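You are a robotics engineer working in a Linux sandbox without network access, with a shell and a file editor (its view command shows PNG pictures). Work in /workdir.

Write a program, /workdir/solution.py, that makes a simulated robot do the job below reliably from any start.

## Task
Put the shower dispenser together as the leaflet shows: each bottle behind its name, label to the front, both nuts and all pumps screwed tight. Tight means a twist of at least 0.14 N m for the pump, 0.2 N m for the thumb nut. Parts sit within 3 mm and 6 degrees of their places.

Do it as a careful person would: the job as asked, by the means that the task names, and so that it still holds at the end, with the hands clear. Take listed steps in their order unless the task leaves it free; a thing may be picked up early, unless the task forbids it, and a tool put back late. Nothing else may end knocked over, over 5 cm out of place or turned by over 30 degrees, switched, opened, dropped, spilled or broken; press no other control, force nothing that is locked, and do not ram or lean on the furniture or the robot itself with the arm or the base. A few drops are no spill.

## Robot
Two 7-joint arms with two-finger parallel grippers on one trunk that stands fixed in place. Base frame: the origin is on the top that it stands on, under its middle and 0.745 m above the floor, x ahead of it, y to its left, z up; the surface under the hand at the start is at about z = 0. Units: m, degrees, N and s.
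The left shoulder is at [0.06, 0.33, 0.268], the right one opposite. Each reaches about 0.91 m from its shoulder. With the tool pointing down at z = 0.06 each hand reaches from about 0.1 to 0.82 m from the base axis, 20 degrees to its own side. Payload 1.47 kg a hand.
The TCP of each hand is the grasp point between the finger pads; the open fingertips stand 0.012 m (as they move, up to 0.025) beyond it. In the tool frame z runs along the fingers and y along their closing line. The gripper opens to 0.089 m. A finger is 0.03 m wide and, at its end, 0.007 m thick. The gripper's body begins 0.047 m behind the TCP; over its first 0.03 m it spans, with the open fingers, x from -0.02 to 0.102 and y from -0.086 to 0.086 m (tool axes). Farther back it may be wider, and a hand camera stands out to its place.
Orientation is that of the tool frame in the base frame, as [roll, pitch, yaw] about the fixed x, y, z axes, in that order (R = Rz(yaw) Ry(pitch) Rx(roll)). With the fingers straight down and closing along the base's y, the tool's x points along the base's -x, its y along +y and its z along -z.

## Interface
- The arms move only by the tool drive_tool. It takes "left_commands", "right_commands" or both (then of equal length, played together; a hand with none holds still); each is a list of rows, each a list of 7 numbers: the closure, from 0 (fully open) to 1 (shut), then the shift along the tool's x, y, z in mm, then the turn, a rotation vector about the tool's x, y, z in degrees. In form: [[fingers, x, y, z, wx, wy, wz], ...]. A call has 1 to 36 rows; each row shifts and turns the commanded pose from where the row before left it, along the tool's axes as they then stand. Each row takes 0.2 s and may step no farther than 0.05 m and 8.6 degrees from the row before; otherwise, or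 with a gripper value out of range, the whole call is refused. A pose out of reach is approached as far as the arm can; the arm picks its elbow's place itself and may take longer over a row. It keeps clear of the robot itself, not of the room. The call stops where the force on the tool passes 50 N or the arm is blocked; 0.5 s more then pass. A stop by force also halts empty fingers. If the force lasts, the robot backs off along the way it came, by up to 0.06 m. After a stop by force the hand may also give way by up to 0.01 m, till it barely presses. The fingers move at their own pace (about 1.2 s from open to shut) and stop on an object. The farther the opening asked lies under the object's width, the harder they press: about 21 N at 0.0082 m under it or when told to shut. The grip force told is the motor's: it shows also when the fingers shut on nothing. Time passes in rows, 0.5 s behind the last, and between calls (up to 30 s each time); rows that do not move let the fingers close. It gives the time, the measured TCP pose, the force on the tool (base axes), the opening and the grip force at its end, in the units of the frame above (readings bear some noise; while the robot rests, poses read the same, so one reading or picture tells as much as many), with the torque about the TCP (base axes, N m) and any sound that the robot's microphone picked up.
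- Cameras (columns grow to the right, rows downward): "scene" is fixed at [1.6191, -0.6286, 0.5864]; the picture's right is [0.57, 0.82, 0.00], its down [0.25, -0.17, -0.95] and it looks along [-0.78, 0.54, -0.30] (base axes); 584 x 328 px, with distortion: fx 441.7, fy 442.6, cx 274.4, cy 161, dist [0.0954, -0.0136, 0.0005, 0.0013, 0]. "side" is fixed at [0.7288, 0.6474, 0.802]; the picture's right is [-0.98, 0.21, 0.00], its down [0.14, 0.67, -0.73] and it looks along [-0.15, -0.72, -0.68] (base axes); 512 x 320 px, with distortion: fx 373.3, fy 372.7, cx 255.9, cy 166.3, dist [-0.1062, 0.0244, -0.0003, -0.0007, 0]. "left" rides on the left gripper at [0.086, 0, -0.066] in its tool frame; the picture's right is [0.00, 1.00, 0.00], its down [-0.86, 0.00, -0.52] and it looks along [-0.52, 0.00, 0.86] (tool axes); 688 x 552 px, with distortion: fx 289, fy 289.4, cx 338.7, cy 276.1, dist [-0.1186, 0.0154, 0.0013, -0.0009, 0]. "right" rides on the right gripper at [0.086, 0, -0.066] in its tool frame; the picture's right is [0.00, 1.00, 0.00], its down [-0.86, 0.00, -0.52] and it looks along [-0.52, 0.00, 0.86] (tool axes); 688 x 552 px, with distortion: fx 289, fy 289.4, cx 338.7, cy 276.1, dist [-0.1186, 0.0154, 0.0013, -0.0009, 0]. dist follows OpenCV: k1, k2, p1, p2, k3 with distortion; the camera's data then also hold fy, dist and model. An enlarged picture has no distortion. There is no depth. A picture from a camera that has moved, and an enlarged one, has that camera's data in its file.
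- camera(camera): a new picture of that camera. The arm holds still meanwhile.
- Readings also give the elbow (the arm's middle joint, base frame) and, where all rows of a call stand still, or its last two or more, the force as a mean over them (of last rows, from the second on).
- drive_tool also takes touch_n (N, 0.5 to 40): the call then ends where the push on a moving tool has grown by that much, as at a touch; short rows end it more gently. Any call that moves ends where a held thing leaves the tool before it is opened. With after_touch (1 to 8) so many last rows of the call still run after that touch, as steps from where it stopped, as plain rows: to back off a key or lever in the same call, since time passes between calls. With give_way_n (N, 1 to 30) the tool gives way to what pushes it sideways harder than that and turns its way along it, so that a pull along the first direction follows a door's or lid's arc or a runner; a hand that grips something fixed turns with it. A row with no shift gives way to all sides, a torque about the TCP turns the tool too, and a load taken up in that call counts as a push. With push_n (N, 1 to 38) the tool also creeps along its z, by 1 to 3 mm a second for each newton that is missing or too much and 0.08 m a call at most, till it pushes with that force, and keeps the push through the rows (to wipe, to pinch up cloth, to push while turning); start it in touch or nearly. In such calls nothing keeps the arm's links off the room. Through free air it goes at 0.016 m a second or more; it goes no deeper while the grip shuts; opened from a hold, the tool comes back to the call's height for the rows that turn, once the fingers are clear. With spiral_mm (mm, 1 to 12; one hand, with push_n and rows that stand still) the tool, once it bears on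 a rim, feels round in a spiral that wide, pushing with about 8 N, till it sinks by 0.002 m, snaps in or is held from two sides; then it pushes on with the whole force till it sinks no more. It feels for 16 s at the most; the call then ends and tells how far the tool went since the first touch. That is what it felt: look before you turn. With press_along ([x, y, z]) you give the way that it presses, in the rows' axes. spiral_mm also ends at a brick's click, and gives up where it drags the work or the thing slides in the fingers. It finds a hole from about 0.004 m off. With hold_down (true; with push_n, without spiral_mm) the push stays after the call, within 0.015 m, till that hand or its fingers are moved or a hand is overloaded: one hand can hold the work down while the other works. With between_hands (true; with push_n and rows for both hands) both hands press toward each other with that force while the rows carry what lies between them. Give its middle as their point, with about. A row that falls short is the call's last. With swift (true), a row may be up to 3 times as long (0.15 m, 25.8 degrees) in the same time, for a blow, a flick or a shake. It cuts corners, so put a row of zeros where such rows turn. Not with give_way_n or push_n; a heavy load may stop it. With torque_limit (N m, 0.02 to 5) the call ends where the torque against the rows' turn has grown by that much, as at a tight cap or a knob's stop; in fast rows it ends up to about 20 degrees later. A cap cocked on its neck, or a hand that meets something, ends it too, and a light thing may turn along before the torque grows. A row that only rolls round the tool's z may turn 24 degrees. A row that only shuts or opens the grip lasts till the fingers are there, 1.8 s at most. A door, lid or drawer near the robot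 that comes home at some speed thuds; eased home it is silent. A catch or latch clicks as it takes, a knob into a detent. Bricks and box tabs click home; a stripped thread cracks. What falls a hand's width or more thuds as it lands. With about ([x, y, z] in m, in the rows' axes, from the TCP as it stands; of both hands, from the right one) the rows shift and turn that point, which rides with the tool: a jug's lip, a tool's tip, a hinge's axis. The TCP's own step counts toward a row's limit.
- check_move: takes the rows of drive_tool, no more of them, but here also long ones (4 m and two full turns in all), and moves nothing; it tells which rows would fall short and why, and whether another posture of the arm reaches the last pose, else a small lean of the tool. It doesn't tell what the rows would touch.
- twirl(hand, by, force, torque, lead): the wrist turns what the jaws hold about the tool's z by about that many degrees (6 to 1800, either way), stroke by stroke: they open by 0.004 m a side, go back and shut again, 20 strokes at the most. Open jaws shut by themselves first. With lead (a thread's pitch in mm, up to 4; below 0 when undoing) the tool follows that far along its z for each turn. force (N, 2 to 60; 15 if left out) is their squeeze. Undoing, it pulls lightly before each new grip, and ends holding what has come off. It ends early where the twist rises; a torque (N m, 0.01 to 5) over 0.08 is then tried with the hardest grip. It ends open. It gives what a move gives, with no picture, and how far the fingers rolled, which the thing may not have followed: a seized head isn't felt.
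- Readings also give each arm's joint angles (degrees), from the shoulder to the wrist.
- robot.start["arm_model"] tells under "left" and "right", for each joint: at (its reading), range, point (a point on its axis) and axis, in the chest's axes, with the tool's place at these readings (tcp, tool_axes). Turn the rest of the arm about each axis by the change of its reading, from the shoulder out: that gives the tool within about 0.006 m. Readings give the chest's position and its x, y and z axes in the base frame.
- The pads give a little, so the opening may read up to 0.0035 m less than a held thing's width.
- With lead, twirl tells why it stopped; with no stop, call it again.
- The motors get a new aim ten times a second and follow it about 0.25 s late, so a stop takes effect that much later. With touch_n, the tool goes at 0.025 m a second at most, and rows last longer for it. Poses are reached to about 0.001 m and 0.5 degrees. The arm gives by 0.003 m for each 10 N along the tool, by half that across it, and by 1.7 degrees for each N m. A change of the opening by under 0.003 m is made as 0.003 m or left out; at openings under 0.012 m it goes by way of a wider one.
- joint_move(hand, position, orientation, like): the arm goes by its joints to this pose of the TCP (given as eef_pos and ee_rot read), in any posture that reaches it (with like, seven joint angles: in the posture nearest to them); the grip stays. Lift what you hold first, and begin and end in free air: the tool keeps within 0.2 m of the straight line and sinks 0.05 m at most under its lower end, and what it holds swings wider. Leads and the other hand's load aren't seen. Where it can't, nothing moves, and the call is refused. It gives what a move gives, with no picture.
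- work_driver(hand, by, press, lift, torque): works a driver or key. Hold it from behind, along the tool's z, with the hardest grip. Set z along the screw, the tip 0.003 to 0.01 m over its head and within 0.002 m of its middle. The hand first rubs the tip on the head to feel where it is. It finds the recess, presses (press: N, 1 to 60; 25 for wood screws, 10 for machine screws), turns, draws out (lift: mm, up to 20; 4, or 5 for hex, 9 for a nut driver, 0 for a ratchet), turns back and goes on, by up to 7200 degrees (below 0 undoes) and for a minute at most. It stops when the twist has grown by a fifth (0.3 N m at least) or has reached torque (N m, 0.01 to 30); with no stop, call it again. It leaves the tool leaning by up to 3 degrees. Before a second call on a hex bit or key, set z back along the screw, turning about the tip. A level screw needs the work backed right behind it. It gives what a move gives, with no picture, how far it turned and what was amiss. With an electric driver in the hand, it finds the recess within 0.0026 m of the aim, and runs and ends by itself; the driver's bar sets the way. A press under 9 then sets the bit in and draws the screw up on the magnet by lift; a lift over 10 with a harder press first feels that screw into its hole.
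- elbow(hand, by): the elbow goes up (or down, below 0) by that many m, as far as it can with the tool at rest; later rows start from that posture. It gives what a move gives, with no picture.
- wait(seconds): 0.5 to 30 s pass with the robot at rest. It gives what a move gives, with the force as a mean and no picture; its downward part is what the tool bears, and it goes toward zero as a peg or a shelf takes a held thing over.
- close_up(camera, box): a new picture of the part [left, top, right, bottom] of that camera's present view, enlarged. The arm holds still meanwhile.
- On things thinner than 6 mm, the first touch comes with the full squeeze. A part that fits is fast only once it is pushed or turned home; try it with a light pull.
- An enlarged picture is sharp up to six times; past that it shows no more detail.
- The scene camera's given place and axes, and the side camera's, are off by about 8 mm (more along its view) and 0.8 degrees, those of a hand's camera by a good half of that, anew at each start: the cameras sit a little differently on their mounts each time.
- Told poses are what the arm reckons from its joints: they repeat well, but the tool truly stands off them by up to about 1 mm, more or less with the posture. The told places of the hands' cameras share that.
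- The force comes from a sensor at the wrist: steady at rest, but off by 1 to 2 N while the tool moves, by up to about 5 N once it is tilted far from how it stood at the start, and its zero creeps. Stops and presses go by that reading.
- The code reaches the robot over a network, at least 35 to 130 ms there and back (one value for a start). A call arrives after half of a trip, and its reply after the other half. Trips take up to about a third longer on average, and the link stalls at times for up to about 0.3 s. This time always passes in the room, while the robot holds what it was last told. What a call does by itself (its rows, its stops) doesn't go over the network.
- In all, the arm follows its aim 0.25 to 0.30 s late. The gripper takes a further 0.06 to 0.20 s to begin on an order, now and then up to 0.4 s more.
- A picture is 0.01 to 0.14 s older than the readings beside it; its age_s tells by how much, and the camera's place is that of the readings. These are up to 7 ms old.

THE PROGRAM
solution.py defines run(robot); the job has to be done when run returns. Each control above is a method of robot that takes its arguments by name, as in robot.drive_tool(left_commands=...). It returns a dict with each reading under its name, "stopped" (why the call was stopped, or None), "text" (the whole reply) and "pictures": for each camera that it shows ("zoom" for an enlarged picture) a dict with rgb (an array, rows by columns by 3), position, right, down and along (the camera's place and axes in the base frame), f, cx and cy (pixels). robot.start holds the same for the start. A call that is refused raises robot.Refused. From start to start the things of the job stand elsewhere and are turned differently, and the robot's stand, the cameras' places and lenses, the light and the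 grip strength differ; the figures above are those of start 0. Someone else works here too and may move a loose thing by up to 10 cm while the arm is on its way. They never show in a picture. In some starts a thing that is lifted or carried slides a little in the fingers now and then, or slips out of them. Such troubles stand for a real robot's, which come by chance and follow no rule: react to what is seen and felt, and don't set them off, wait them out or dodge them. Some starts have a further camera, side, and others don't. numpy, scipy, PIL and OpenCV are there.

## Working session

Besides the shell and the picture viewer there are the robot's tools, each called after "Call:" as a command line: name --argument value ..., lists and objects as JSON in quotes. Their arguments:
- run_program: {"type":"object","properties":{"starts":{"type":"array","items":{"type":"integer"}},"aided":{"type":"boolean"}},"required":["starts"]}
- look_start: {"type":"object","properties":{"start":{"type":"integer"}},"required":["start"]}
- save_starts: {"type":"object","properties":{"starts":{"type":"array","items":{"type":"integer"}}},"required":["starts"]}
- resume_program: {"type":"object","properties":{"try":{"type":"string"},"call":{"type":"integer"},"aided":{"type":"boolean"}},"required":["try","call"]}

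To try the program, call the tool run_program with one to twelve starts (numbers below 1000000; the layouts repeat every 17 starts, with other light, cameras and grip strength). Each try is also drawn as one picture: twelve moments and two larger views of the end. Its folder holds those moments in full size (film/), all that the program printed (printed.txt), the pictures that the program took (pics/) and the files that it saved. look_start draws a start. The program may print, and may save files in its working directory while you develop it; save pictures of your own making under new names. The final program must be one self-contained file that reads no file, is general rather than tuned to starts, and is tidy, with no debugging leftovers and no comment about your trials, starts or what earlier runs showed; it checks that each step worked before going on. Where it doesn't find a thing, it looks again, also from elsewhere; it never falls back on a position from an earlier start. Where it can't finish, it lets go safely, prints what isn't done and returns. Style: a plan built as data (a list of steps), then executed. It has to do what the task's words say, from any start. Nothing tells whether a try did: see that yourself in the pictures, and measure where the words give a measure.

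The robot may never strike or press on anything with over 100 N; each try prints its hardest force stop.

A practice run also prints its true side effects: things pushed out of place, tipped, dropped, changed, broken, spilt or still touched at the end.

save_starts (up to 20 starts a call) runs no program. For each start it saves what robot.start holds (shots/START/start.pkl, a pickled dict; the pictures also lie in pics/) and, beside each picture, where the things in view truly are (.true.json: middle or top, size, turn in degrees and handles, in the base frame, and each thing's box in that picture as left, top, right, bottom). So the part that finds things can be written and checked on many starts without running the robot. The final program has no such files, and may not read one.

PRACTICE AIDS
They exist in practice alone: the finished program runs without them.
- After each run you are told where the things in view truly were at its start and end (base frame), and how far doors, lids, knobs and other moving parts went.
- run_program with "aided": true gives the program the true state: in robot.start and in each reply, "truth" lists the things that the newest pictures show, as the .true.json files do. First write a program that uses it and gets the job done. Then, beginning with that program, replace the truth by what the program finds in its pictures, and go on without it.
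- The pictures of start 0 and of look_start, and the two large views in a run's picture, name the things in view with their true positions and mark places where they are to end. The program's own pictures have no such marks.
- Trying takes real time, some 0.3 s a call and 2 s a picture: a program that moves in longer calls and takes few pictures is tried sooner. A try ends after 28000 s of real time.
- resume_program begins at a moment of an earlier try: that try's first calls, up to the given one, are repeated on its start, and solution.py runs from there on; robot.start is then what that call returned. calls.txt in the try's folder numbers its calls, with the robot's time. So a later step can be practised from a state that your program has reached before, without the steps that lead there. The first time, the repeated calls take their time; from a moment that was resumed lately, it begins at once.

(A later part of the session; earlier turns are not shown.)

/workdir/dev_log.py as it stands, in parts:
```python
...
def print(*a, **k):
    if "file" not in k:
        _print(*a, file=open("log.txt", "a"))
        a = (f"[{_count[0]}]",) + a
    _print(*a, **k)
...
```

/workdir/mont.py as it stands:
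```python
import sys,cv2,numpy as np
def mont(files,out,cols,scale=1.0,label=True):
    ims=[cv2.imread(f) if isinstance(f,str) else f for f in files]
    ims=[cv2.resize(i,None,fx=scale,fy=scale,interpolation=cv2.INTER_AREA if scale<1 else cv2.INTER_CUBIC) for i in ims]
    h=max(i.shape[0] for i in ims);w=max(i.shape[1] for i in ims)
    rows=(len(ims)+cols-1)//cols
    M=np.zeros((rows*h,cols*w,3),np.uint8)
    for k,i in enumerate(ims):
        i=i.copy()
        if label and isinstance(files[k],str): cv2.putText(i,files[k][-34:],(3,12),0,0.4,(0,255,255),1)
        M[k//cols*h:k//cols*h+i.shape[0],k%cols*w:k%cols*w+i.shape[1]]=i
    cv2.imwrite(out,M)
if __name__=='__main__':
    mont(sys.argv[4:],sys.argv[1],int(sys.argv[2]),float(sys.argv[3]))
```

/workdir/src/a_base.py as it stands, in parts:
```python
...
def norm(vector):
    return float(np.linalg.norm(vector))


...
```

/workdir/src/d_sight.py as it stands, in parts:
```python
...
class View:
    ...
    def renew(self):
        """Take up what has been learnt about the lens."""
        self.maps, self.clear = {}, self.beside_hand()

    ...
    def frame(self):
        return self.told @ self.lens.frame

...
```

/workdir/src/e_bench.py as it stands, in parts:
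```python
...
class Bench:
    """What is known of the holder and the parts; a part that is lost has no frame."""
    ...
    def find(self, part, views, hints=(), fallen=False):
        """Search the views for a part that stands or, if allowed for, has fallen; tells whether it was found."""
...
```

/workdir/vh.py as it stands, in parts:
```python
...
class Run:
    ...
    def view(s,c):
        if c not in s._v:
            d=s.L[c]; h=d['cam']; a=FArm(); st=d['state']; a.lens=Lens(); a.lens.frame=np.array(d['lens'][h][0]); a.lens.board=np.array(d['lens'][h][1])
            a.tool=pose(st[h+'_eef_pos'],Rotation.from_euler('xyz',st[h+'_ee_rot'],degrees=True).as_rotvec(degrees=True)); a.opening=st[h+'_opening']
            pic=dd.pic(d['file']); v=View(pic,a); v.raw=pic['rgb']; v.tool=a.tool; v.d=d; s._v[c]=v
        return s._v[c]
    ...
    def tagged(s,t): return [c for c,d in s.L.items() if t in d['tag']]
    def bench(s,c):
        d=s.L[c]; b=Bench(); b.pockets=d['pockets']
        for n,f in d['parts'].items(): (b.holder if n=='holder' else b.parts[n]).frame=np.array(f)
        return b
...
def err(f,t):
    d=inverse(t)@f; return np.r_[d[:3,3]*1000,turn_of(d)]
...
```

```bash
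cd /workdir && cat src/f_hands.py
```

```text
# ---------------------------------------------------------------- picking up and setting down

@dataclass(frozen=True)
class Handle:
    """How a kind of part is gripped, standing and fallen, and the heights over its seat that matter when it is set down."""
    width: float
    opening: float
    lowest: float
    yaws: tuple
    lowest_aslant: float
    slants: tuple
    lined_up: float
    first_touch: float
    slack: float
    spiral_mm: float


ALL_ROUND = tuple(range(-180, 180, 15))
HANDLES = {
    "bottle": Handle(2 * NECK_RADIUS, 0.050, 0.1065, ALL_ROUND, 0.107, (45, 35, 55), 0.050, 0.032, 0.006, 3),
    "bar": Handle(2 * BAR_HALF[0], 0.062, -0.004, (-90, 90), 0, (), 0.045, 0.032, 0.008, 2),
    "nut": Handle(2 * NUT_RADIUS, 0.042, 0.003, ALL_ROUND, 0.001, (30, 60, 20), 0.030, 0.013, 0.0035, 3),
    "pump": Handle(2 * COLLAR_RADIUS, 0.048, 0.0035, (0, 180), -0.003, (45, 35, 55), 0.125, 0.012, 0.003, 4),
}
PARKING = {"left": np.array([0.28, 0.30, 0.42]), "right": np.array([0.30, -0.42, 0.40])}
LOOKING_HEIGHT = 0.32


def hold_of(kind, yaw, lean=0.0, aslant=False):
    """The tool's pose in the frame of the part that it holds."""
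    handle, angle = HANDLES[kind], np.radians(lean)
    height = (handle.lowest_aslant if aslant else handle.lowest) + 0.008 * np.cos(angle) + 0.015 * abs(np.sin(angle))
    return tool_pose((0, 0, height), yaw, (0, lean, 0)) @ pose((0, 0, 0.008 - fingertip_reach(handle.width)))


def holds_of(part):
    """Ways to hold a part as it rests: how awkward each is, the hold, and how the part is then to be set down."""
    handle = HANDLES[part.kind]
    if not fallen(part):
        for yaw, lean in product(handle.yaws, (0, 10, -10, 20, -20, 30, -30)):
            yield abs(lean) / 7 + (yaw / 50) ** 2 * (part.kind == "bottle"), hold_of(part.kind, yaw, lean), np.eye(4)
    elif part.kind == "nut" and tilt(part.frame) > 135:
        # One hold cannot turn a nut right over, so it is first laid on its side.
        flip = upside_down(NUT_HEIGHT)
        for yaw in ALL_ROUND:
            on_its_side = pose((0, 0, NUT_RADIUS), (0, 90, 0)) @ upright((0, 0, 0), -yaw) @ flip
            yield 0, flip @ hold_of("nut", yaw, 60, aslant=True), on_its_side
    else:
        uppermost = np.degrees(np.arctan2(part.frame[2, 1], part.frame[2, 0]))
        for (rank, slant), side in product(enumerate(handle.slants), (0, 1)):
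            yield 0.7 * rank, hold_of(part.kind, uppermost + 180 * side, slant * (2 * side - 1), aslant=True), np.eye(4)


def off_the_floor(part, hold):
    """The hold, raised as far as the fingertips need to clear what the part lies on."""
    floor = apply(part.frame, np.vstack(SHAPES[part.kind].pieces))[:, 2].min()
    if not fallen(part):
        floor = min(floor, BOARD_TOP)
    width = HANDLES[part.kind].width
    tips = apply(part.frame @ hold, pairs((-0.015, 0.015), (-width / 2 - 0.007, width / 2 + 0.007), fingertip_reach(width)))
    return inverse(part.frame) @ raised(part.frame @ hold, max(0, floor + 0.001 - tips[:, 2].min()))


def backed(tool, distance):
    return tool @ pose((0, 0, -distance))


def fallen(part):
    return part.kind != "bar" and tilt(part.frame) > 25


@dataclass
class Grasp:
    part: Part
    arm: Arm
    hold: np.ndarray
    goal: np.ndarray
    origin: np.ndarray = None

    @property
    def place(self):
        return self.goal @ self.hold

    @property
    def firm(self):
        return abs(self.arm.opening - HANDLES[self.part.kind].width) < 0.005


class Hands:
    """The two arms; one works while the other is parked."""

    def __init__(self, link, bench):
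        self.bench = bench
        self.arms = [Arm(link, "right"), Arm(link, "left")]
        self.grasp, self.failed_picks = None, []

    def use(self, arm):
        for other in self.arms:
            if other is not arm:
                self.park(other)

    def park(self, arm):
        spot = PARKING[arm.name]
        if norm(arm.position - spot) > 0.02:
            self.travel(arm, tool_pose(spot, arm.azimuth(spot)))

    def nearest(self, spot):
        """The arm that reaches this spot at ease, by preference the one already at work."""
        return max(self.arms, key=lambda arm: min(arm.spare_reach(tool_pose(spot, 0)), 0.05)
                   + 0.2 * min(arm.side * spot[1], -0.05) - 0.01 * norm(arm.position - spot))

    def obstacles(self, arm, without=None, parked=False):
        boxes = self.bench.obstacles(without)
        for other in self.arms:
            if other is not arm:
                tool = tool_pose(PARKING[other.name], other.azimuth(PARKING[other.name])) if parked else other.tool
                boxes.append(Box(tool, (-0.07, -0.1, -0.5), (0.12, 0.1, 0.03)))
        return boxes

    def travel(self, arm, target):
        """Rise enough to clear everything, cross over and come down; an empty hand goes far by its joints."""
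        points, load = hand_points(max(arm.opening, FULL_OPENING * (1 - arm.closure))), self.grasp
        if load:
            points = np.vstack([points, apply(inverse(load.hold), outline(load.part.kind))])
        boxes = self.obstacles(arm, load and load.part)
        start, best = arm.aim, (-np.inf, [])
        by_joints = not load and (arm.strayed or norm((target - start)[:2, 3]) > 0.15)
        lowest = LOOKING_HEIGHT if by_joints else min(start[2, 3], target[2, 3], 0.36)
        for height in np.arange(lowest, 0.40, 0.015):
            first, last = (arm.within_reach(raised(tool, max(0, height - tool[2, 3]))) for tool in (start, target))
            legs = [first, *arm.detour(first, last), last]
            room = min(clearance(apply(tool, points), boxes, 0.015) for tool in arm.sweep(legs[1:], first) or [last])
            if room > best[0] + 0.001:
                best = (room, legs)
            if room > 0.014:
                break
        if best[0] < 0:
            raise Setback(f"the {arm.name} hand finds no free way")
        if load:
            return arm.move(*best[1], target, speed=0.15)
        if by_joints:
            arm.move(best[1][0], brisk=True, speed=0.3)
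            arm.swing(best[1][-1])
        else:
            arm.move(*best[1], brisk=True, speed=0.3)
        if not arm.stands_at(target):
            arm.move(target)

    def look_around(self, centre, arm=None, back=0.07, zoom=1):
        """Views of a spot from four sides, from above everything."""
        spot = np.r_[centre[:2], LOOKING_HEIGHT]
        arm, views = arm or self.nearest(spot), []
        self.use(arm)
        arm.set_opening(FULL_OPENING)
        for turn in np.array([-135, -45, 45, 135]) * (-1 if arm.wrist_turn(arm.aim) > 0 else 1):
            stand = apply(upright(spot, arm.azimuth(spot) + turn), (back, 0, 0))
            tool = arm.within_reach(tool_pose(stand, arm.azimuth(stand) + turn))
            if arm.reaches(tool) and clearance(apply(tool, hand_points(FULL_OPENING)), self.obstacles(arm)) > 0.012:
                self.travel(arm, tool)
                views.append(arm.look(centre, zoom))
        return views

    def options(self, part, goals):
        """Each arm, hold and goal that is in reach, with how awkward it is."""
        turns = range(0, 360, 30) if fallen(part) else (0, 180) if part.kind == "bar" else (0,)
        for (awkward, hold, setting), arm in product(holds_of(part), self.arms):
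            hold = off_the_floor(part, hold)
            pick = part.frame @ hold
            if tilt(pick @ DOWN) > 66 or not (arm.reaches(pick) and arm.reaches(raised(pick, 0.15))):
                continue
            awkward += 4 * max(0, -arm.side * pick[1, 3]) + 3 * sum(
                other is arm and np.abs(failed - pick).max() < 0.3 for other, failed in self.failed_picks)
            for (rank, goal), turn in product(enumerate(goals), turns):
                if part.kind == "nut" and not fallen(part):
                    goal = upright(goal[:3, 3], arm.azimuth(goal[:3, 3]) - tool_yaw(hold))
                grasp = Grasp(part, arm, hold, goal @ pose(turn=(0, 0, turn)) @ setting)
                ends = [grasp.place, raised(grasp.place, 0.13)]
                if all(map(arm.reaches, ends)):
                    cost = awkward + max(0, 0.02 - min(map(arm.spare_reach, [pick, raised(pick, 0.15), *ends]))) * 60
                    cost += sum((arm.wrist_turn(tool) / 170) ** 2 for tool in (pick, grasp.place))
                    yield cost + abs(wrap(tool_yaw(grasp.place) - tool_yaw(pick))) / 180 + 0.1 * rank, grasp

    def choose(self, part, goals):
        """The least awkward grasp that leaves the hand room, both where the part is and where it goes."""
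        opening = HANDLES[part.kind].opening
        points = hand_points(opening)
        points = points[points[:, 2] < fingertip_reach(opening) - 0.012]
        boxes = {arm: self.obstacles(arm, part, parked=True) for arm in self.arms}
        best = (np.inf, None)
        for cost, grasp in sorted(self.options(part, goals), key=lambda option: option[0]):
            if cost >= best[0]:
                break
            pick = part.frame @ grasp.hold
            path = [backed(pick, distance) for distance in (0, 0.02, 0.05, 0.08, 0.12)]
            path += [raised(pick, height) for height in (0.03, 0.06, 0.1)]
            path += [grasp.place, raised(grasp.place, 0.03), backed(grasp.place, 0.06)]
            room = 0.012
            for tool in path:
                room = clearance(apply(tool, points), boxes[grasp.arm], room) if room > 0.002 else room
            if room > 0.002 and cost + (0.012 - room) * 400 < best[0]:
                best = (cost + (0.012 - room) * 400, grasp)
        if best[1] is None:
            raise Setback(f"no hand can get at the {part.name}")
        return best[1]

    def take(self, part, goals, just_found):
        """Pick the part up from where it is seen to be just before."""
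        grasp, expected = self.choose(part, goals), part.frame
        arm, handle = grasp.arm, HANDLES[part.kind]
        self.failed_picks.append((arm, part.frame @ grasp.hold))
        self.use(arm)
        arm.set_opening(handle.opening)
        self.travel(arm, backed(part.frame @ grasp.hold, 0.075))
        match = self.bench.recheck(part, arm.look(), LEVEL if tilt(part.frame) < 2 else (0.002, 0.002, 0.0005, 1, 1, 3))
        if norm(part.frame[:3, 3] - expected[:3, 3]) > 0.008 or match < (0.35 if just_found else 0.62):
            self.bench.lose(part)
            raise Setback(f"the {part.name} is not where it was seen")
        pick = part.frame @ grasp.hold
        arm.move(backed(pick, 0.035))
        if arm.approach(pick, touch=5) and norm(arm.position - pick[:3, 3]) > 0.005:
            self.bench.lose(part)
            raise Setback(f"the fingers met something on the way to the {part.name}")
        arm.grip()
        if not grasp.firm:
            self.bench.lose(part)
            raise Setback(f"the fingers did not close on the {part.name}")
        across = apply(inverse(arm.tool), apply(part.frame, (0, 0, handle.lowest + 0.008)))[1]
        grasp.origin, grasp.hold = part.frame, inverse(part.frame) @ arm.tool @ pose((0, across, 0))
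        self.grasp = grasp
        self.bench.fitted.discard(part)
        return grasp

    def keep_hold(self):
        """Make sure that the load is still in the fingers, and note where it is."""
        grasp = self.grasp
        grasp.part.frame = grasp.arm.tool @ inverse(grasp.hold)
        if not grasp.firm:
            raise Setback(f"the {grasp.part.name} slipped out of the fingers")

    def carry(self):
        """Lift the load clear and bring it over its goal."""
        grasp = self.grasp
        arm, kind = grasp.arm, grasp.part.kind
        standing_pump = kind == "pump" and not fallen(grasp.part)
        arm.move(raised(arm.aim, TUBE_LENGTH + 0.015 if standing_pump else 0.03), speed=0.08)
        self.keep_hold()
        self.travel(arm, raised(grasp.place, HANDLES[kind].lined_up))

    def look_at_load(self):
        """See how the load now sits in the fingers; returns the view."""
        grasp = self.grasp
        self.keep_hold()
        view = grasp.arm.look()
        self.bench.in_fingers(grasp.part, view, grasp.arm.tool)
        grasp.hold = inverse(grasp.part.frame) @ grasp.arm.tool
        return view

    def thread_tube(self):
        """Feel a pump's tube into the opening under it, then let the collar down toward its seat."""
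        grasp, arm = self.grasp, self.grasp.arm
        for aside in ((0, 0), (0.006, 0), (-0.006, 0), (0, 0.006), (0, -0.006), (0.012, 0), (-0.012, 0)):
            place = pose(upright((0, 0, 0), tool_yaw(grasp.place))[:3, :2] @ aside) @ grasp.place
            arm.move(raised(place, TUBE_LENGTH + 0.014), speed=0.08)
            touched = arm.approach(raised(place, TUBE_LENGTH - 0.008), touch=2)
            self.keep_hold()
            if not touched:
                return arm.move(raised(grasp.place, 0.04), speed=0.06)
            arm.move(raised(arm.aim, 0.008))
        raise Setback(f"the tube of {grasp.part.name} does not go in")

    def lower(self, feel=True):
        """Set the load down by touch; tells whether it reached its goal."""
        grasp, arm = self.grasp, self.grasp.arm
        handle = HANDLES[grasp.part.kind]
        arm.move(raised(grasp.place, handle.first_touch), speed=0.08)
        arm.approach(raised(grasp.place, -0.004), touch=3, speed=0.015)
        self.keep_hold()
        if feel and arm.position[2] - grasp.place[2, 3] > handle.slack:
            downward = arm.aim[:3, :3].T @ -UP
            arm.drive([np.zeros(6)] * 3, push_n=4, spiral_mm=handle.spiral_mm, press_along=downward.tolist())
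            self.keep_hold()
        return arm.position[2] - grasp.place[2, 3] < handle.slack

    def release(self):
        grasp, arm = self.grasp, self.grasp.arm
        grasp.part.frame, self.grasp, self.failed_picks = grasp.goal, None, []
        arm.grip(HANDLES[grasp.part.kind].width + 0.012)
        arm.move(backed(arm.aim, 0.06))

    def set_aside(self, goal):
        """Bring the load to a plain standing place and leave it there."""
        grasp = self.grasp
        grasp.goal = goal
        self.carry()
        self.look_at_load()
        if grasp.part.kind == "pump":
            self.thread_tube()
        self.lower(feel=False)
        self.release()
        self.bench.lose(grasp.part)

    def let_go(self):
        """After a setback: put a load back, open the fingers and draw back."""
        grasp = self.grasp
        if grasp and grasp.firm:
            try:
                self.set_aside(grasp.origin if tilt(grasp.origin) < 25 else grasp.goal)
            except Setback:
                if self.grasp and grasp.firm:
                    grasp.arm.approach(raised(grasp.arm.aim, -grasp.arm.position[2]), touch=3)
        if self.grasp:
            self.bench.lose(grasp.part, grasp.arm.tool @ inverse(grasp.hold))
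            self.grasp = None
        for arm in self.arms:
            if arm.closure > 0.9:
                arm.grip(arm.opening + 0.014)
            if arm.position[2] < 0.25:
                arm.drive(arm.rows_through([arm.within_reach(backed(arm.aim, 0.06))], 0.08, 30))
```

```bash
cd /workdir && cat src/g_job.py; cat dev_log.py dev_noscrew.py vh.py lg.sh
```

```text
# ---------------------------------------------------------------- the job

STROKE = 270


class Job:
    def __init__(self, robot):
        self.link = Link(robot)
        self.bench = Bench()
        self.hands = Hands(self.link, self.bench)
        self.views = [View(robot.start["pictures"][arm.name], arm) for arm in self.hands.arms
                      if arm.name in robot.start["pictures"]]
        self.overviews = cycle([(0.45, 0.0), (0.45, -0.25), (0.45, 0.25)])

    def find_holder(self):
        """Find the holder, and let both cameras learn their true places from it."""
        bench = self.bench
        views, self.views = self.views or self.hands.look_around(next(self.overviews)), []
        for view in views:
            view.lens.board = Lens().board * np.percentile(view.rgb[view.clear > 0], 65) / 125
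            view.renew()
        bench.holder.frame = bench.spot_holder(views)
        if bench.holder.frame is None:
            raise Setback("the holder is not in sight")
        views = []
        for arm in self.hands.arms:
            views += self.hands.look_around(bench.holder.frame[:3, 3] + (0, 0.05 * arm.side, 0), arm, back=0.02)
        if not bench.calibrate(views):
            raise Setback("the holder and its name plates are not seen clearly")
        self.views = views

    def find_parts(self):
        bench = self.bench
        for part in bench.parts.values():
            part.frame = None
        for names, side in ((PUMPS, 1), (BOTTLES, -1)):
            group = [bench.parts[name] for name in names]
            spots = [part.frame[:3, 3] for part in group if bench.find(part, self.views)]
            views = self.hands.look_around(np.mean(spots or [apply(bench.holder.frame, (0, 0.25 * side, 0))], axis=0))
            self.views += views
            for part in group:
                part.frame = None
            for part in group:
                bench.find(part, views)
        for part in bench.parts.values():
            found = part.frame is not None or bench.find(part, self.views)
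            if not found or part.kind == "bottle" and not bench.turn_to_label(part, self.views):
                self.search(part)
        bench.settle(self.views)

    def search(self, part):
        """Look for a part round where it was last, then over the whole board."""
        bench = self.bench
        if part.frame is not None:
            bench.lose(part)
        hints = []
        centres = [apply(bench.holder.frame, (0.05, y, 0)) for y in (0, -0.25, 0.25)]
        if part.last_seen is not None:
            hints = [part.last_seen, bench.goal(part)]
            centres.insert(0, part.last_seen[:3, 3])
        for centre in centres:
            views = self.hands.look_around(centre)
            if not bench.find(part, views, hints, fallen=True):
                continue
            middle, zoom = apply(part.frame, HEARTS[part.kind]), ZOOMS[part.kind]
            if zoom > 1 or norm((middle - centre)[:2]) > 0.06:
                views = self.hands.look_around(middle, back=0.1, zoom=zoom)
                if not bench.find(part, views, [part.frame], fallen=True):
                    continue
            if part.kind != "bottle" or fallen(part) or bench.turn_to_label(part, views):
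                return
            if bench.turn_to_label(part, views + self.hands.look_around(middle, back=0.13)):
                return
        part.frame = None
        raise Setback(f"the {part.name} is not to be found")

    def stand_up(self, part):
        """Take a fallen part aslant and set it upright where it can be taken properly."""
        for _ in range(3):
            goals = [self.bench.goal(part), part.home] if part.kind == "pump" else self.bench.free_spots(part)[:10]
            self.hands.set_aside(self.hands.take(part, goals, just_found=True).goal)
            self.search(part)
            if not fallen(part):
                return
        raise Setback(f"the {part.name} does not stand")

    def fit_part(self, name):
        """Bring a part to its place: a bottle into its pocket, the bar, a nut or a pump onto its thread."""
        bench, hands, part = self.bench, self.hands, self.bench.parts[name]
        if bench.holder_in_doubt:
            bench.regain_holder(hands.look_around(bench.holder.frame[:3, 3]))
        just_found = part.frame is None
        if just_found:
            self.search(part)
        if fallen(part):
            self.stand_up(part)
        if not bench.in_place(part):
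            grasp, part.screwed = hands.take(part, [bench.goal(part)], just_found), 0.0
            hands.carry()
            self.seat(grasp)
            hands.release()
            self.check(part, grasp.arm, bench.in_place)
        bench.fitted.add(part)

    def seat(self, grasp):
        """Line the load up with its place, by sight, and set it down there."""
        bench, hands, part = self.bench, self.hands, grasp.part
        turn = pose(turn=(0, 0, heading(inverse(bench.goal(part)) @ grasp.goal)))
        for _ in range(3):
            bench.follow_holder([hands.look_at_load()])
            grasp.goal = bench.goal(part) @ turn
            if part.kind == "pump":
                if grasp.arm.position[2] - grasp.place[2, 3] > TUBE_LENGTH:
                    hands.thread_tube()
                bench.follow_neck(part, hands.look_at_load())
                grasp.goal = bench.goal(part)
            if hands.lower():
                return
            grasp.arm.move(raised(grasp.arm.aim, 0.025), speed=0.08)
        raise Setback(f"the {part.name} does not go down on its seat")

    def check(self, part, arm, as_it_should):
        """Look at a part from just above it and, if that leaves a doubt, from all sides."""
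        bench, view = self.bench, arm.look()
        bench.follow_holder([view])
        spread = (0.003, 0.003, 0.002, 0, 0, 0 if part.kind == "nut" else 3)
        if bench.recheck(part, view, spread) < 0.5 or not as_it_should(part):
            self.search(part)
        if not as_it_should(part):
            raise Setback(f"the {part.name} does not sit as it should")

    def screw(self, name):
        """Turn a nut or a pump down its thread, stroke by stroke, and tighten it."""
        part = self.bench.parts[name]
        self.fit_part(name)
        thread, arm = THREADS[part.kind], self.hands.nearest(part.frame[:3, 3])
        self.hands.use(arm)
        arm.set_opening(HANDLES[part.kind].width + 0.012)
        self.hands.travel(arm, raised(self.stroke_start(arm, part)[0], 0.055))
        if self.bench.recheck(part, arm.look(), (0.002, 0.002, 0.0003, 0, 0, 3 * (part.kind == "pump"))) < 0.4:
            self.bench.lose(part)
            raise Setback(f"{name} is not seen on its thread")
        snug = False
        while part.screwed < thread.travel + 400:
            room = self.grip_for_stroke(arm, part)
            if not snug:
                fast = int(np.clip(thread.travel - 60 - part.screwed, 0, room) // 18)
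                snug = self.twist(arm, part, [18] * fast + [4] * int((room - 18 * fast) // 4), torque_limit=0.12)
            elif self.twist(arm, part, [1.5] * 36, torque_limit=thread.twist):
                # The wrist swings back a little where it stops; the fingers slip before this pull can do harm.
                self.twist(arm, part, [3] * (thread.last_pull // 3))
                break
            else:
                snug = False
        else:
            raise Setback(f"{name} does not come tight")
        arm.grip(HANDLES[part.kind].width + 0.012)
        arm.move(raised(arm.aim, 0.06))
        self.check(part, arm, self.bench.screwed_down)
        self.bench.fitted.add(part)

    def stroke_start(self, arm, part):
        """The grip on a threaded part that has the wrist far back and spares a nozzle, and its yaw."""
        yaw = arm.azimuth(part.frame[:3, 3]) + STROKE / 2
        if part.kind == "pump":
            yaw = min(yaw, heading(part.frame) + 15 + 180 * np.floor((yaw + 15 - heading(part.frame)) / 180))
        return upright(part.frame[:3, 3], 0) @ hold_of(part.kind, yaw), yaw

    def grip_for_stroke(self, arm, part):
        """Take a fresh grip on a threaded part; gives the turn that the wrist then has room for."""
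        width, (tool, yaw) = HANDLES[part.kind].width, self.stroke_start(arm, part)
        hovering = arm.position[2] - tool[2, 3] > 0.02
        if not hovering:
            arm.grip(width + 0.012)
        if part.kind == "nut" and not hovering:
            arm.move(tool, brisk=True)
        else:
            arm.move(raised(arm.aim, 0 if hovering else 0.042), raised(tool, 0.042), brisk=True)
            if arm.approach(tool, touch=5):
                raise Setback(f"the fingers met something beside {part.name}")
        arm.grip()
        if abs(arm.opening - width) > 0.005:
            self.bench.lose(part)
            raise Setback(f"the fingers did not close on {part.name}")
        return yaw - arm.azimuth(part.frame[:3, 3]) + STROKE / 2

    def twist(self, arm, part, steps, **options):
        """Turn the gripped part clockwise, following its thread down; tells whether the twist stopped that."""
        thread, yaw = THREADS[part.kind], arm.yaw
        left = max(0, thread.travel - part.screwed)
        sinking = np.diff(np.minimum(np.cumsum([0, *steps]), left)) / 360 * thread.pitch
        stopped = arm.drive([np.array([0, 0, down, 0, 0, step]) for down, step in zip(sinking, steps)], **options)
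        turn = yaw - arm.yaw
        part.frame = part.frame @ pose((0, 0, -min(turn, left) / 360 * thread.pitch), (0, 0, -turn))
        part.screwed += turn
        return stopped is not None

    def inspect(self):
        """Look the finished work over from all sides."""
        bench = self.bench
        views = self.hands.look_around(bench.holder.frame[:3, 3], back=0.04)
        bench.follow_holder(views)
        matches = fit(views, dict.fromkeys(bench.parts.values(), (0.003, 0.003, 0.002, 0, 0, 3)), bench.known)
        amiss = [part.name for part, match in matches.items()
                 if match < 0.35 or not (bench.screwed_down if part.kind in THREADS else bench.in_place)(part)]
        if amiss:
            raise Setback("not seen in place: " + ", ".join(amiss))

    def clear_hands(self):
        for arm in self.hands.arms:
            self.hands.park(arm)


PLAN = [("find the holder", Job.find_holder), ("find the parts", Job.find_parts)]
PLAN += [(f"stand the {name} behind its name", Job.fit_part, name) for name in BOTTLES]
PLAN += [("lay the locking bar over the necks", Job.fit_part, "locking bar")]
PLAN += [step for name in NUTS + PUMPS
         for step in ((f"set {name} on its thread", Job.fit_part, name), (f"screw {name} tight", Job.screw, name))]
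PLAN += [("look the work over", Job.inspect), ("clear the hands", Job.clear_hands)]
ATTEMPTS = 8


def carry_out(job, title, action, *arguments):
    """Try a step until it works; tells whether it did."""
    for _ in range(ATTEMPTS):
        try:
            action(job, *arguments)
            return True
        except Setback as setback:
            print(f"{title}: {setback}")
        with suppress(Setback):
            job.hands.let_go()
    return False


def run(robot):
    job = Job(robot)
    for number, step in enumerate(PLAN):
        if not carry_out(job, *step):
            with suppress(Setback):
                job.clear_hands()
            print("Not done:", "; ".join(step[0] for step in PLAN[number:]))
            return
    print("The dispenser is put together.")


# ==== dev only
import json as _json, traceback as _tb, time as _time, sys as _sys, pickle as _pk
_count = [0]; _truth = [None]; _job = [None]
_act = Link.act
def _callers():
    f = _sys._getframe(2); out = []
    while f:
        if f.f_code.co_name not in ("look", "_logged", "run", "act", "wrapped"): out.append(f.f_code.co_name)
        if len(out) == 2: break
        f = f.f_back
    return "<".join(out)
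def _logged(self, control, **arguments):
    _count[0] += 1
    log = open("log.txt", "a")
    try:
        r = _act(self, control, **arguments)
    except Setback as s:
        print(_count[0], control, "REFUSED", s, file=log); raise
    h = arguments.get("hand") or arguments.get("camera") or ("left" if "left_commands" in arguments else "right")
    if r.get("pictures"):
        tag = _callers(); _truth[0] = r.get("truth")
        b = _job[0].bench
        with open("truth.jsonl", "a") as f:
            f.write(_json.dumps({"call": _count[0], "tag": tag, "cams": list(r["pictures"]), "cam": h, "truth": r.get("truth"),
                "state": {k: v for k, v in self.state.items() if k.startswith(h)},
                "lens": {a.name: [a.lens.frame, a.lens.board] for a in _job[0].hands.arms},
                "parts": {p.name: p.frame for p in b.known}, "pockets": b.pockets}, default=lambda o: np.asarray(o).tolist()) + "\n")
        print(_count[0], control, h, tag, file=log)
    elif h + "_eef_pos" in r:
        ex = [x for x in r["text"].split("\n") if not x.startswith(("t:", "left_", "right_", "chest", "left joints", "right joints"))]
        rows = arguments.get(h + "_commands", [])
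        opts = {k: (np.round(np.array(v, float), 2).tolist()) for k, v in arguments.items() if not k.endswith("_commands") and k not in ("hand", "position", "orientation", "like")}
        print(_count[0], "%.0f" % r.get("t", 0), h[0], control[:5], len(rows), opts or "", r[h + "_eef_pos"], r[h + "_ee_rot"], "F", r[h + "_contact_force"], "M", r[h + "_moment"],
              "op", r[h + "_opening"], r[h + "_finger_force"], "j", [round(x) for x in r[h + "_joint angles"]][::2], " | ".join(ex), file=log)
        if "leant" in r["text"] or "thud" in r["text"] or "crack" in r["text"]: print("NOTE", " | ".join(ex)[:150])
    return r
Link.act = _logged
_print = print
def print(*a, **k):
    if "file" not in k:
        _print(*a, file=open("log.txt", "a"))
        a = (f"[{_count[0]}]",) + a
    _print(*a, **k)
def _note(*a): _print("  #", *a, file=open("log.txt", "a"))
def _d(a, b):
    d = inverse(a) @ b; return np.round(np.r_[d[:3, 3] * 1000, turn_of(d)], 1).tolist()
_fit = fit; _last = [None]
def fit(*a, **k):
    r = _fit(*a, **k); _last[0] = {p.name: round(m, 2) for p, m in r.items()}; return r
def _wrap(cls, name, part_of):
    inner = getattr(cls, name)
    def wrapped(self, *a, **k):
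        p = part_of(self, a); before = p.frame
        try: r = inner(self, *a, **k)
        except Setback: _note(name, p.name, "SETBACK", _last[0]); raise
        _note(name, p.name, r if r is None or isinstance(r, (bool, np.bool_)) else round(r, 2), _last[0],
              _d(before, p.frame) if before is not None and p.frame is not None else None if p.frame is None else ("at", _d(self.holder.frame, p.frame)))
        return r
    setattr(cls, name, wrapped)
_wrap(Bench, "recheck", lambda s, a: a[0]); _wrap(Bench, "in_fingers", lambda s, a: a[0]); _wrap(Bench, "find", lambda s, a: a[0])
_wrap(Bench, "follow_holder", lambda s, a: s.holder); _wrap(Bench, "follow_neck", lambda s, a: s.bottle_under(a[0])); _wrap(Bench, "calibrate", lambda s, a: s.holder)
_init = Job.__init__
def _i(self, robot): _job[0] = self; _init(self, robot)
Job.__init__ = _i
def _titled(title, action):
    def go(job, *a):
        _note("STEP", title); action(job, *a)
        if title.startswith("screw"): _note("turned", round(job.bench.parts[a[0]].screwed))
    return go
PLAN = [(s[0], _titled(s[0], s[1]), *s[2:]) for s in PLAN]
_run = run
def run(robot):
    t0 = _time.time()
    try:
        _run(robot)
    except Exception:
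        print(_tb.format_exc())
    b = _job[0].bench
    for p in b.known[1:]: _note("end", p.name, _d(b.holder.frame, p.frame))
    print("real time", round(_time.time() - t0), "cpu", round(_time.process_time()), "turned", [round(p.screwed) for p in b.parts.values() if p.screwed])
PLAN = [s for s in PLAN if s[1] is not Job.screw]
"""offline harness: loads sources, rebuilds Views and bench state from saved runs (020+)"""
import re,json,glob,os,sys,types,time,numpy as np,cv2,dd
sys.modules['vhG']=types.ModuleType('vhG'); G=sys.modules['vhG'].__dict__
for f in sorted(glob.glob('/workdir/src/[a-g]_*.py')): exec(compile(open(f).read(),f,'exec'),G)
globals().update({k:v for k,v in G.items() if not k.startswith('__')})
np.set_printoptions(precision=1,suppress=True,linewidth=200)
def true_frame(t):
    c=np.array(t["centre"],float); yaw=t["yaw"]-90; z=t["foot_top_z"][0]
    if t["name"]=="pump": return upright((c[0],c[1],t["foot_top_z"][1]-PUMP_TOP),yaw)@pose((-0.0077,0,0))
    return upright((c[0],c[1],z),yaw)
class FArm: pass
class Run:
    def __init__(s,run):
        s.name=run; s.L={d['call']:d for d in dd.load(run)}; s._v={}
    def view(s,c):
        if c not in s._v:
            d=s.L[c]; h=d['cam']; a=FArm(); st=d['state']; a.lens=Lens(); a.lens.frame=np.array(d['lens'][h][0]); a.lens.board=np.array(d['lens'][h][1])
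            a.tool=pose(st[h+'_eef_pos'],Rotation.from_euler('xyz',st[h+'_ee_rot'],degrees=True).as_rotvec(degrees=True)); a.opening=st[h+'_opening']
            pic=dd.pic(d['file']); v=View(pic,a); v.raw=pic['rgb']; v.tool=a.tool; v.d=d; s._v[c]=v
        return s._v[c]
    def views(s,a,b): return [s.view(c) for c in s.L if a<=c<=b]
    def tagged(s,t): return [c for c,d in s.L.items() if t in d['tag']]
    def bench(s,c):
        d=s.L[c]; b=Bench(); b.pockets=d['pockets']
        for n,f in d['parts'].items(): (b.holder if n=='holder' else b.parts[n]).frame=np.array(f)
        return b
    def truth(s,c,name): return [t for t in s.L[c]['truth'] or [] if t['name'] in name]
def err(f,t):
    d=inverse(t)@f; return np.r_[d[:3,3]*1000,turn_of(d)]
def draw(view,parts,scene=(),scale=2,box=None,reach=3,found=True):
    im=cv2.resize(view.raw[:,:,::-1],None,fx=scale,fy=scale,interpolation=cv2.INTER_CUBIC)
    allp=[]
    for p in parts:
        e=Edges(view,p,scene,reach); allp+=[view.pixels(apply(p.frame,[HEARTS.get(p.kind,(0,0,0))]))[0]]
        for px,n,m,w in zip(e.pixels,e.normals,e.miss,e.weight):
            q=(px+.5)*scale-.5; cv2.circle(im,tuple(int(x) for x in np.round(q*8)),8,(0,255,255),-1,cv2.LINE_AA,3)
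            if w>.3 and found:
                q=(px+n*m+.5)*scale-.5; cv2.circle(im,tuple(int(x) for x in np.round(q*8)),6,(0,0,255),-1,cv2.LINE_AA,3)
    if box and len(allp):
        c=np.clip(np.mean(allp,0)*scale,box//2,np.array(im.shape[1::-1])-box//2).astype(int); im=im[c[1]-box//2:c[1]+box//2,c[0]-box//2:c[0]+box//2]
    return im
#!/bin/bash
# lg.sh rundir from to
awk -v a=$2 -v b=$3 '{ if ($1 ~ /^[0-9]+$/) n=$1; if (n>=a && n<=b) print }' runs/$1/log.txt | sed 's/; the commanded pose[^|]*//; s/the force on the tool changed by as much as was asked/TOUCH/; s/ hand)/)/' | cut -c1-${4:-330}
```

```bash
cd /workdir && cat dd.py t8.py; ls runs/025_start21; ls runs/025_start21/pics | head -8; grep -n "camera" runs/025_start21/log.txt | head -40; sed -n 1,3p runs/025_start21/truth.jsonl | cut -c1-1800
```

```text
import json,glob,numpy as np,cv2,os
def load(run):
    """pictures of a run with tag, truth, readings"""
    run=run if run.startswith('/') else '/workdir/runs/'+run
    fs=[f for f in sorted(glob.glob(run+'/pics/*.png'),key=lambda f:int(os.path.basename(f).split('_')[0])) if not os.path.basename(f).startswith('000_')]
    out=[]
    for f,l in zip(fs,open(run+'/truth.jsonl')):
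        d=json.loads(l); d['file']=f; assert d['cams'][0] in f,(f,d['cams']); out.append(d)
    return out
def pic(f):
    d=json.load(open(f[:-4]+'.json')); d['rgb']=cv2.imread(f)[:,:,::-1].copy(); d['file']=f; return d
from vh import *
from mont import mont
R=Run('025_start23'); ims=[]
for (a,b) in ((217,224),(226,233),(235,235)):
    V=R.views(a,b); B=R.bench(a); B.parts['thumb nut 2'].frame=None
    for name,f in (('up',pose((.668,.093,.009))),('down',pose((.668,.093,.025),(180,0,0)))):
        p=Part('n','nut','brass',f); m=fit(V,{p:LEVEL},B.known)[p]; print(a,name,round(m,2),round(likeness(V,p,p.frame[None])[0],2),p.frame[:3,3]*1000)
        if a!=217: ims+=[draw(v,[p],B.known,5 if a<235 else 3,200) for v in V]
mont(ims,'v/a.png',5)
calls.txt
film
film.png
log.txt
pics
printed.txt
solution.py
truth.jsonl
000_left.json
000_left.png
000_right.json
000_right.png
000_scene.json
000_scene.png
000_side.json
000_side.png
5:4 camera right look_around<find_holder
7:6 camera right look_around<find_holder
9:8 camera right look_around<find_holder
11:10 camera right look_around<find_holder
16:15 camera left look_around<find_holder
18:17 camera left look_around<find_holder
20:19 camera left look_around<find_holder
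23:22 camera left look_around<find_holder
30:24 camera left look_around<find_parts
32:26 camera left look_around<find_parts
35:29 camera left look_around<find_parts
37:31 camera left look_around<find_parts
46:34 camera right look_around<find_parts
48:36 camera right look_around<find_parts
50:38 camera right look_around<find_parts
52:40 camera right look_around<find_parts
58:43 camera right look_around<search
60:45 camera right look_around<search
62:47 camera right look_around<search
65:50 camera right look_around<search
72:52 camera right take<fit_part
79:58 camera right look_at_load<seat
86:63 camera right check<fit_part
91:65 camera right take<fit_part
98:71 camera right look_at_load<seat
105:76 camera right check<fit_part
110:78 camera right take<fit_part
117:84 camera right look_at_load<seat
124:89 camera right check<fit_part
130:92 camera right take<fit_part
137:98 camera right look_at_load<seat
144:103 camera right check<fit_part
151:107 camera left take<fit_part
158:113 camera left look_at_load<seat
165:118 camera left check<fit_part
172:122 camera right screw<go
213:162 camera right check<screw
221:166 camera left take<fit_part
228:172 camera left look_at_load<seat
235:177 camera left check<fit_part
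{"call": 4, "tag": "look_around<find_holder", "cams": ["right"], "cam": "right", "truth": [{"name": "shampoo bottle", "centre": [0.56, -0.288, 0.075], "size": [0.05, 0.05, 0.131], "yaw": 96.0, "tilt": 0, "foot_top_z": [0.009, 0.14]}, {"name": "shower gel bottle", "centre": [0.47, -0.23, 0.075], "size": [0.05, 0.05, 0.131], "yaw": 82.0, "tilt": 0, "foot_top_z": [0.009, 0.14]}, {"name": "hand soap bottle", "centre": [0.65, -0.346, 0.075], "size": [0.05, 0.05, 0.131], "yaw": 94.0, "tilt": 0, "foot_top_z": [0.009, 0.14]}, {"name": "locking bar", "centre": [0.655, -0.03, 0.024], "size": [0.274, 0.044, 0.006], "yaw": 90.0, "tilt": 0, "foot_top_z": [0.021, 0.027]}, {"name": "pump", "centre": [0.635, 0.247, 0.091], "size": [0.033, 0.048, 0.14], "yaw": -180.0, "tilt": 0, "foot_top_z": [0.021, 0.161]}, {"name": "pump", "centre": [0.56, 0.247, 0.091], "size": [0.033, 0.048, 0.14], "yaw": -180.0, "tilt": 0, "foot_top_z": [0.021, 0.161]}, {"name": "pump", "centre": [0.485, 0.247, 0.091], "size": [0.033, 0.048, 0.14], "yaw": -180.0, "tilt": 0, "foot_top_z": [0.021, 0.161]}, {"name": "thumb nut", "centre": [0.662, 0.148, 0.017], "size": [0.025, 0.025, 0.016], "yaw": -32.0, "tilt": 0, "foot_top_z": [0.009, 0.025]}, {"name": "thumb nut", "centre": [0.57, 0.16, 0.017], "size": [0.025, 0.025, 0.016], "yaw": 90.0, "tilt": 0, "foot_top_z": [0.009, 0.025]}, {"name": "dispenser holder", "centre": [0.515, -0.03, 0.077], "size": [0.28, 0.09, 0.136], "yaw": 90.0, "tilt": 0, "foot_top_z": [0.009, 0.145]}, {"name": "beige work board", "centre": [0.56, -0.03, 0.061], "size": [0.72, 0.29, 0.121], "yaw": 90.0, "tilt": 0, "foot_top_z": [0.0, 0.121]}, {"name": "shower dispenser leaflet", "centre": [0.223, 0.019, 0.133], "size": [0.42, 0.193, 0.265], "yaw": 86.0, "tilt": 0, "foot_top_z": [0.0, 0.265]}],
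{"call": 6, "tag": "look_around<find_holder", "cams": ["right"], "cam": "right", "truth": [{"name": "shampoo bottle", "centre": [0.56, -0.288, 0.075], "size": [0.05, 0.05, 0.131], "yaw": 96.0, "tilt": 0, "foot_top_z": [0.009, 0.14]}, {"name": "shower gel bottle", "centre": [0.47, -0.23, 0.075], "size": [0.05, 0.05, 0.131], "yaw": 82.0, "tilt": 0, "foot_top_z": [0.009, 0.14]}, {"name": "hand soap bottle", "centre": [0.65, -0.346, 0.075], "size": [0.05, 0.05, 0.131], "yaw": 94.0, "tilt": 0, "foot_top_z": [0.009, 0.14]}, {"name": "locking bar", "centre": [0.655, -0.03, 0.024], "size": [0.274, 0.044, 0.006], "yaw": 90.0, "tilt": 0, "foot_top_z": [0.021, 0.027]}, {"name": "pump", "centre": [0.635, 0.247, 0.091], "size": [0.033, 0.048, 0.14], "yaw": -180.0, "tilt": 0, "foot_top_z": [0.021, 0.161]}, {"name": "pump", "centre": [0.56, 0.247, 0.091], "size": [0.033, 0.048, 0.14], "yaw": -180.0, "tilt": 0, "foot_top_z": [0.021, 0.161]}, {"name": "pump", "centre": [0.485, 0.247, 0.091], "size": [0.033, 0.048, 0.14], "yaw": -180.0, "tilt": 0, "foot_top_z": [0.021, 0.161]}, {"name": "thumb nut", "centre": [0.662, 0.148, 0.017], "size": [0.025, 0.025, 0.016], "yaw": -32.0, "tilt": 0, "foot_top_z": [0.009, 0.025]}, {"name": "thumb nut", "centre": [0.57, 0.16, 0.017], "size": [0.025, 0.025, 0.016], "yaw": 90.0, "tilt": 0, "foot_top_z": [0.009, 0.025]}, {"name": "dispenser holder", "centre": [0.515, -0.03, 0.077], "size": [0.28, 0.09, 0.136], "yaw": 90.0, "tilt": 0, "foot_top_z": [0.009, 0.145]}, {"name": "beige work board", "centre": [0.56, -0.03, 0.061], "size": [0.72, 0.29, 0.121], "yaw": 90.0, "tilt": 0, "foot_top_z": [0.0, 0.121]}, {"name": "shower dispenser leaflet", "centre": [0.223, 0.019, 0.133], "size": [0.42, 0.193, 0.265], "yaw": 86.0, "tilt": 0, "foot_top_z": [0.0, 0.265]}],
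{"call": 8, "tag": "look_around<find_holder", "cams": ["right"], "cam": "right", "truth": [{"name": "shampoo bottle", "centre": [0.56, -0.288, 0.075], "size": [0.05, 0.05, 0.131], "yaw": 96.0, "tilt": 0, "foot_top_z": [0.009, 0.14]}, {"name": "shower gel bottle", "centre": [0.47, -0.23, 0.075], "size": [0.05, 0.05, 0.131], "yaw": 82.0, "tilt": 0, "foot_top_z": [0.009, 0.14]}, {"name": "hand soap bottle", "centre": [0.65, -0.346, 0.075], "size": [0.05, 0.05, 0.131], "yaw": 94.0, "tilt": 0, "foot_top_z": [0.009, 0.14]}, {"name": "locking bar", "centre": [0.655, -0.03, 0.024], "size": [0.274, 0.044, 0.006], "yaw": 90.0, "tilt": 0, "foot_top_z": [0.021, 0.027]}, {"name": "pump", "centre": [0.635, 0.247, 0.091], "size": [0.033, 0.048, 0.14], "yaw": -180.0, "tilt": 0, "foot_top_z": [0.021, 0.161]}, {"name": "pump", "centre": [0.56, 0.247, 0.091], "size": [0.033, 0.048, 0.14], "yaw": -180.0, "tilt": 0, "foot_top_z": [0.021, 0.161]}, {"name": "pump", "centre": [0.485, 0.247, 0.091], "size": [0.033, 0.048, 0.14], "yaw": -180.0, "tilt": 0, "foot_top_z": [0.021, 0.161]}, {"name": "thumb nut", "centre": [0.662, 0.148, 0.017], "size": [0.025, 0.025, 0.016], "yaw": -32.0, "tilt": 0, "foot_top_z": [0.009, 0.025]}, {"name": "thumb nut", "centre": [0.57, 0.16, 0.017], "size": [0.025, 0.025, 0.016], "yaw": 90.0, "tilt": 0, "foot_top_z": [0.009, 0.025]}, {"name": "dispenser holder", "centre": [0.515, -0.03, 0.077], "size": [0.28, 0.09, 0.136], "yaw": 90.0, "tilt": 0, "foot_top_z": [0.009, 0.145]}, {"name": "beige work board", "centre": [0.56, -0.03, 0.061], "size": [0.72, 0.29, 0.121], "yaw": 90.0, "tilt": 0, "foot_top_z": [0.0, 0.121]}, {"name": "shower dispenser leaflet", "centre": [0.223, 0.019, 0.133], "size": [0.42, 0.193, 0.265], "yaw": 86.0, "tilt": 0, "foot_top_z": [0.0, 0.265]}],
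```

```bash
cd /workdir && cat > t9.py <<'E'
from vh import *
import sys
for run in sys.argv[1:]:
    R=Run(run); t0=time.process_time()
    cs=R.tagged('find_holder')+R.tagged('find_parts'); V=[R.view(c) for c in cs]
    last=R.tagged('take')[0]
    B0=R.bench(last)
    for v in V:
        d=R.L[last]['lens'][v.d['cam']]; v.lens.frame=np.array(d[0]); v.lens.board=np.array(d[1]); v.renew()
    B=Bench(); B.holder.frame=B0.holder.frame; B.pockets=B0.pockets
    out=[]
    for p in B.parts.values():
        ok=B.find(p,V)
        if not ok: out.append((p.name,'MISS')); continue
        c=[q for q in B0.parts.values() if q.kind==p.kind and q.colour==p.colour and q.frame is not None]
        q=min(c,key=lambda q:norm(q.frame[:3,3]-p.frame[:3,3])); e=err(p.frame,q.frame)
        out.append((p.name[:6],round(norm(e[:3]),1),round(e[5])))
    print(run,out,round(time.process_time()-t0))
E
python3 t9.py 025_start21 025_start22 025_start23 025_start27 025_start28 025_start29 025_start31
```

```text
025_start21 [('shampo', 0.1, 0), ('shower', 0.0, 0), ('hand s', 0.1, -1), ('lockin', 0.0, 0), ('thumb ', 0.1, 0), ('thumb ', 0.1, 0), ('pump 1', 0.0, 0), ('pump 2', 0.0, 0), ('pump 3', 0.0, 0)] 14
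025_start22 [('shampo', 0.1, 0), ('shower', 0.1, 0), ('hand s', 0.1, -90), ('lockin', 0.0, 0), ('thumb ', 0.1, -3), ('thumb ', 0.0, -4), ('pump 1', 0.0, 0), ('pump 2', 0.0, 0), ('pump 3', 0.0, 0)] 14
025_start23 [('shampo', 0.1, 0), ('shower', 0.0, 0), ('hand s', 0.4, 0), ('lockin', 0.0, 0), ('thumb ', 0.2, 6), ('thumb ', 0.1, 2), ('pump 1', 0.0, 0), ('pump 2', 0.0, 0), ('pump 3', 0.0, 0)] 14
025_start27 [('shampo', 0.1, 0), ('shower', 0.1, 0), ('hand s', 0.5, 179), ('lockin', 0.1, 0), ('thumb ', 0.0, 2), ('thumb ', 0.0, -1), ('pump 1', 0.0, 0), ('pump 2', 0.0, 0), ('pump 3', 0.0, 0)] 15
025_start28 [('shampo', 0.2, 0), ('shower', 0.3, 0), ('hand s', 0.2, 0), ('lockin', 0.0, 0), ('thumb ', 0.2, -2), ('thumb ', 0.2, -5), ('pump 1', 0.0, 0), ('pump 2', 0.0, 0), ('pump 3', 0.1, 0)] 14
025_start29 [('shampo', 0.1, 0), ('shower', 0.1, 0), ('hand s', 0.0, 0), ('lockin', 0.0, 0), ('thumb ', 0.3, -6), ('thumb ', 0.1, 0), ('pump 1', 0.0, 0), ('pump 2', 0.0, 0), ('pump 3', 0.0, 0)] 14
025_start31 [('shampo', 0.0, 0), ('shower', 0.1, 0), ('hand s', 0.1, -90), ('lockin', 0.0, 0), ('thumb ', 0.1, -1), ('thumb ', 0.2, 5), ('pump 1', 0.0, 0), ('pump 2', 0.0, 0), ('pump 3', 0.0, 0)] 14
```

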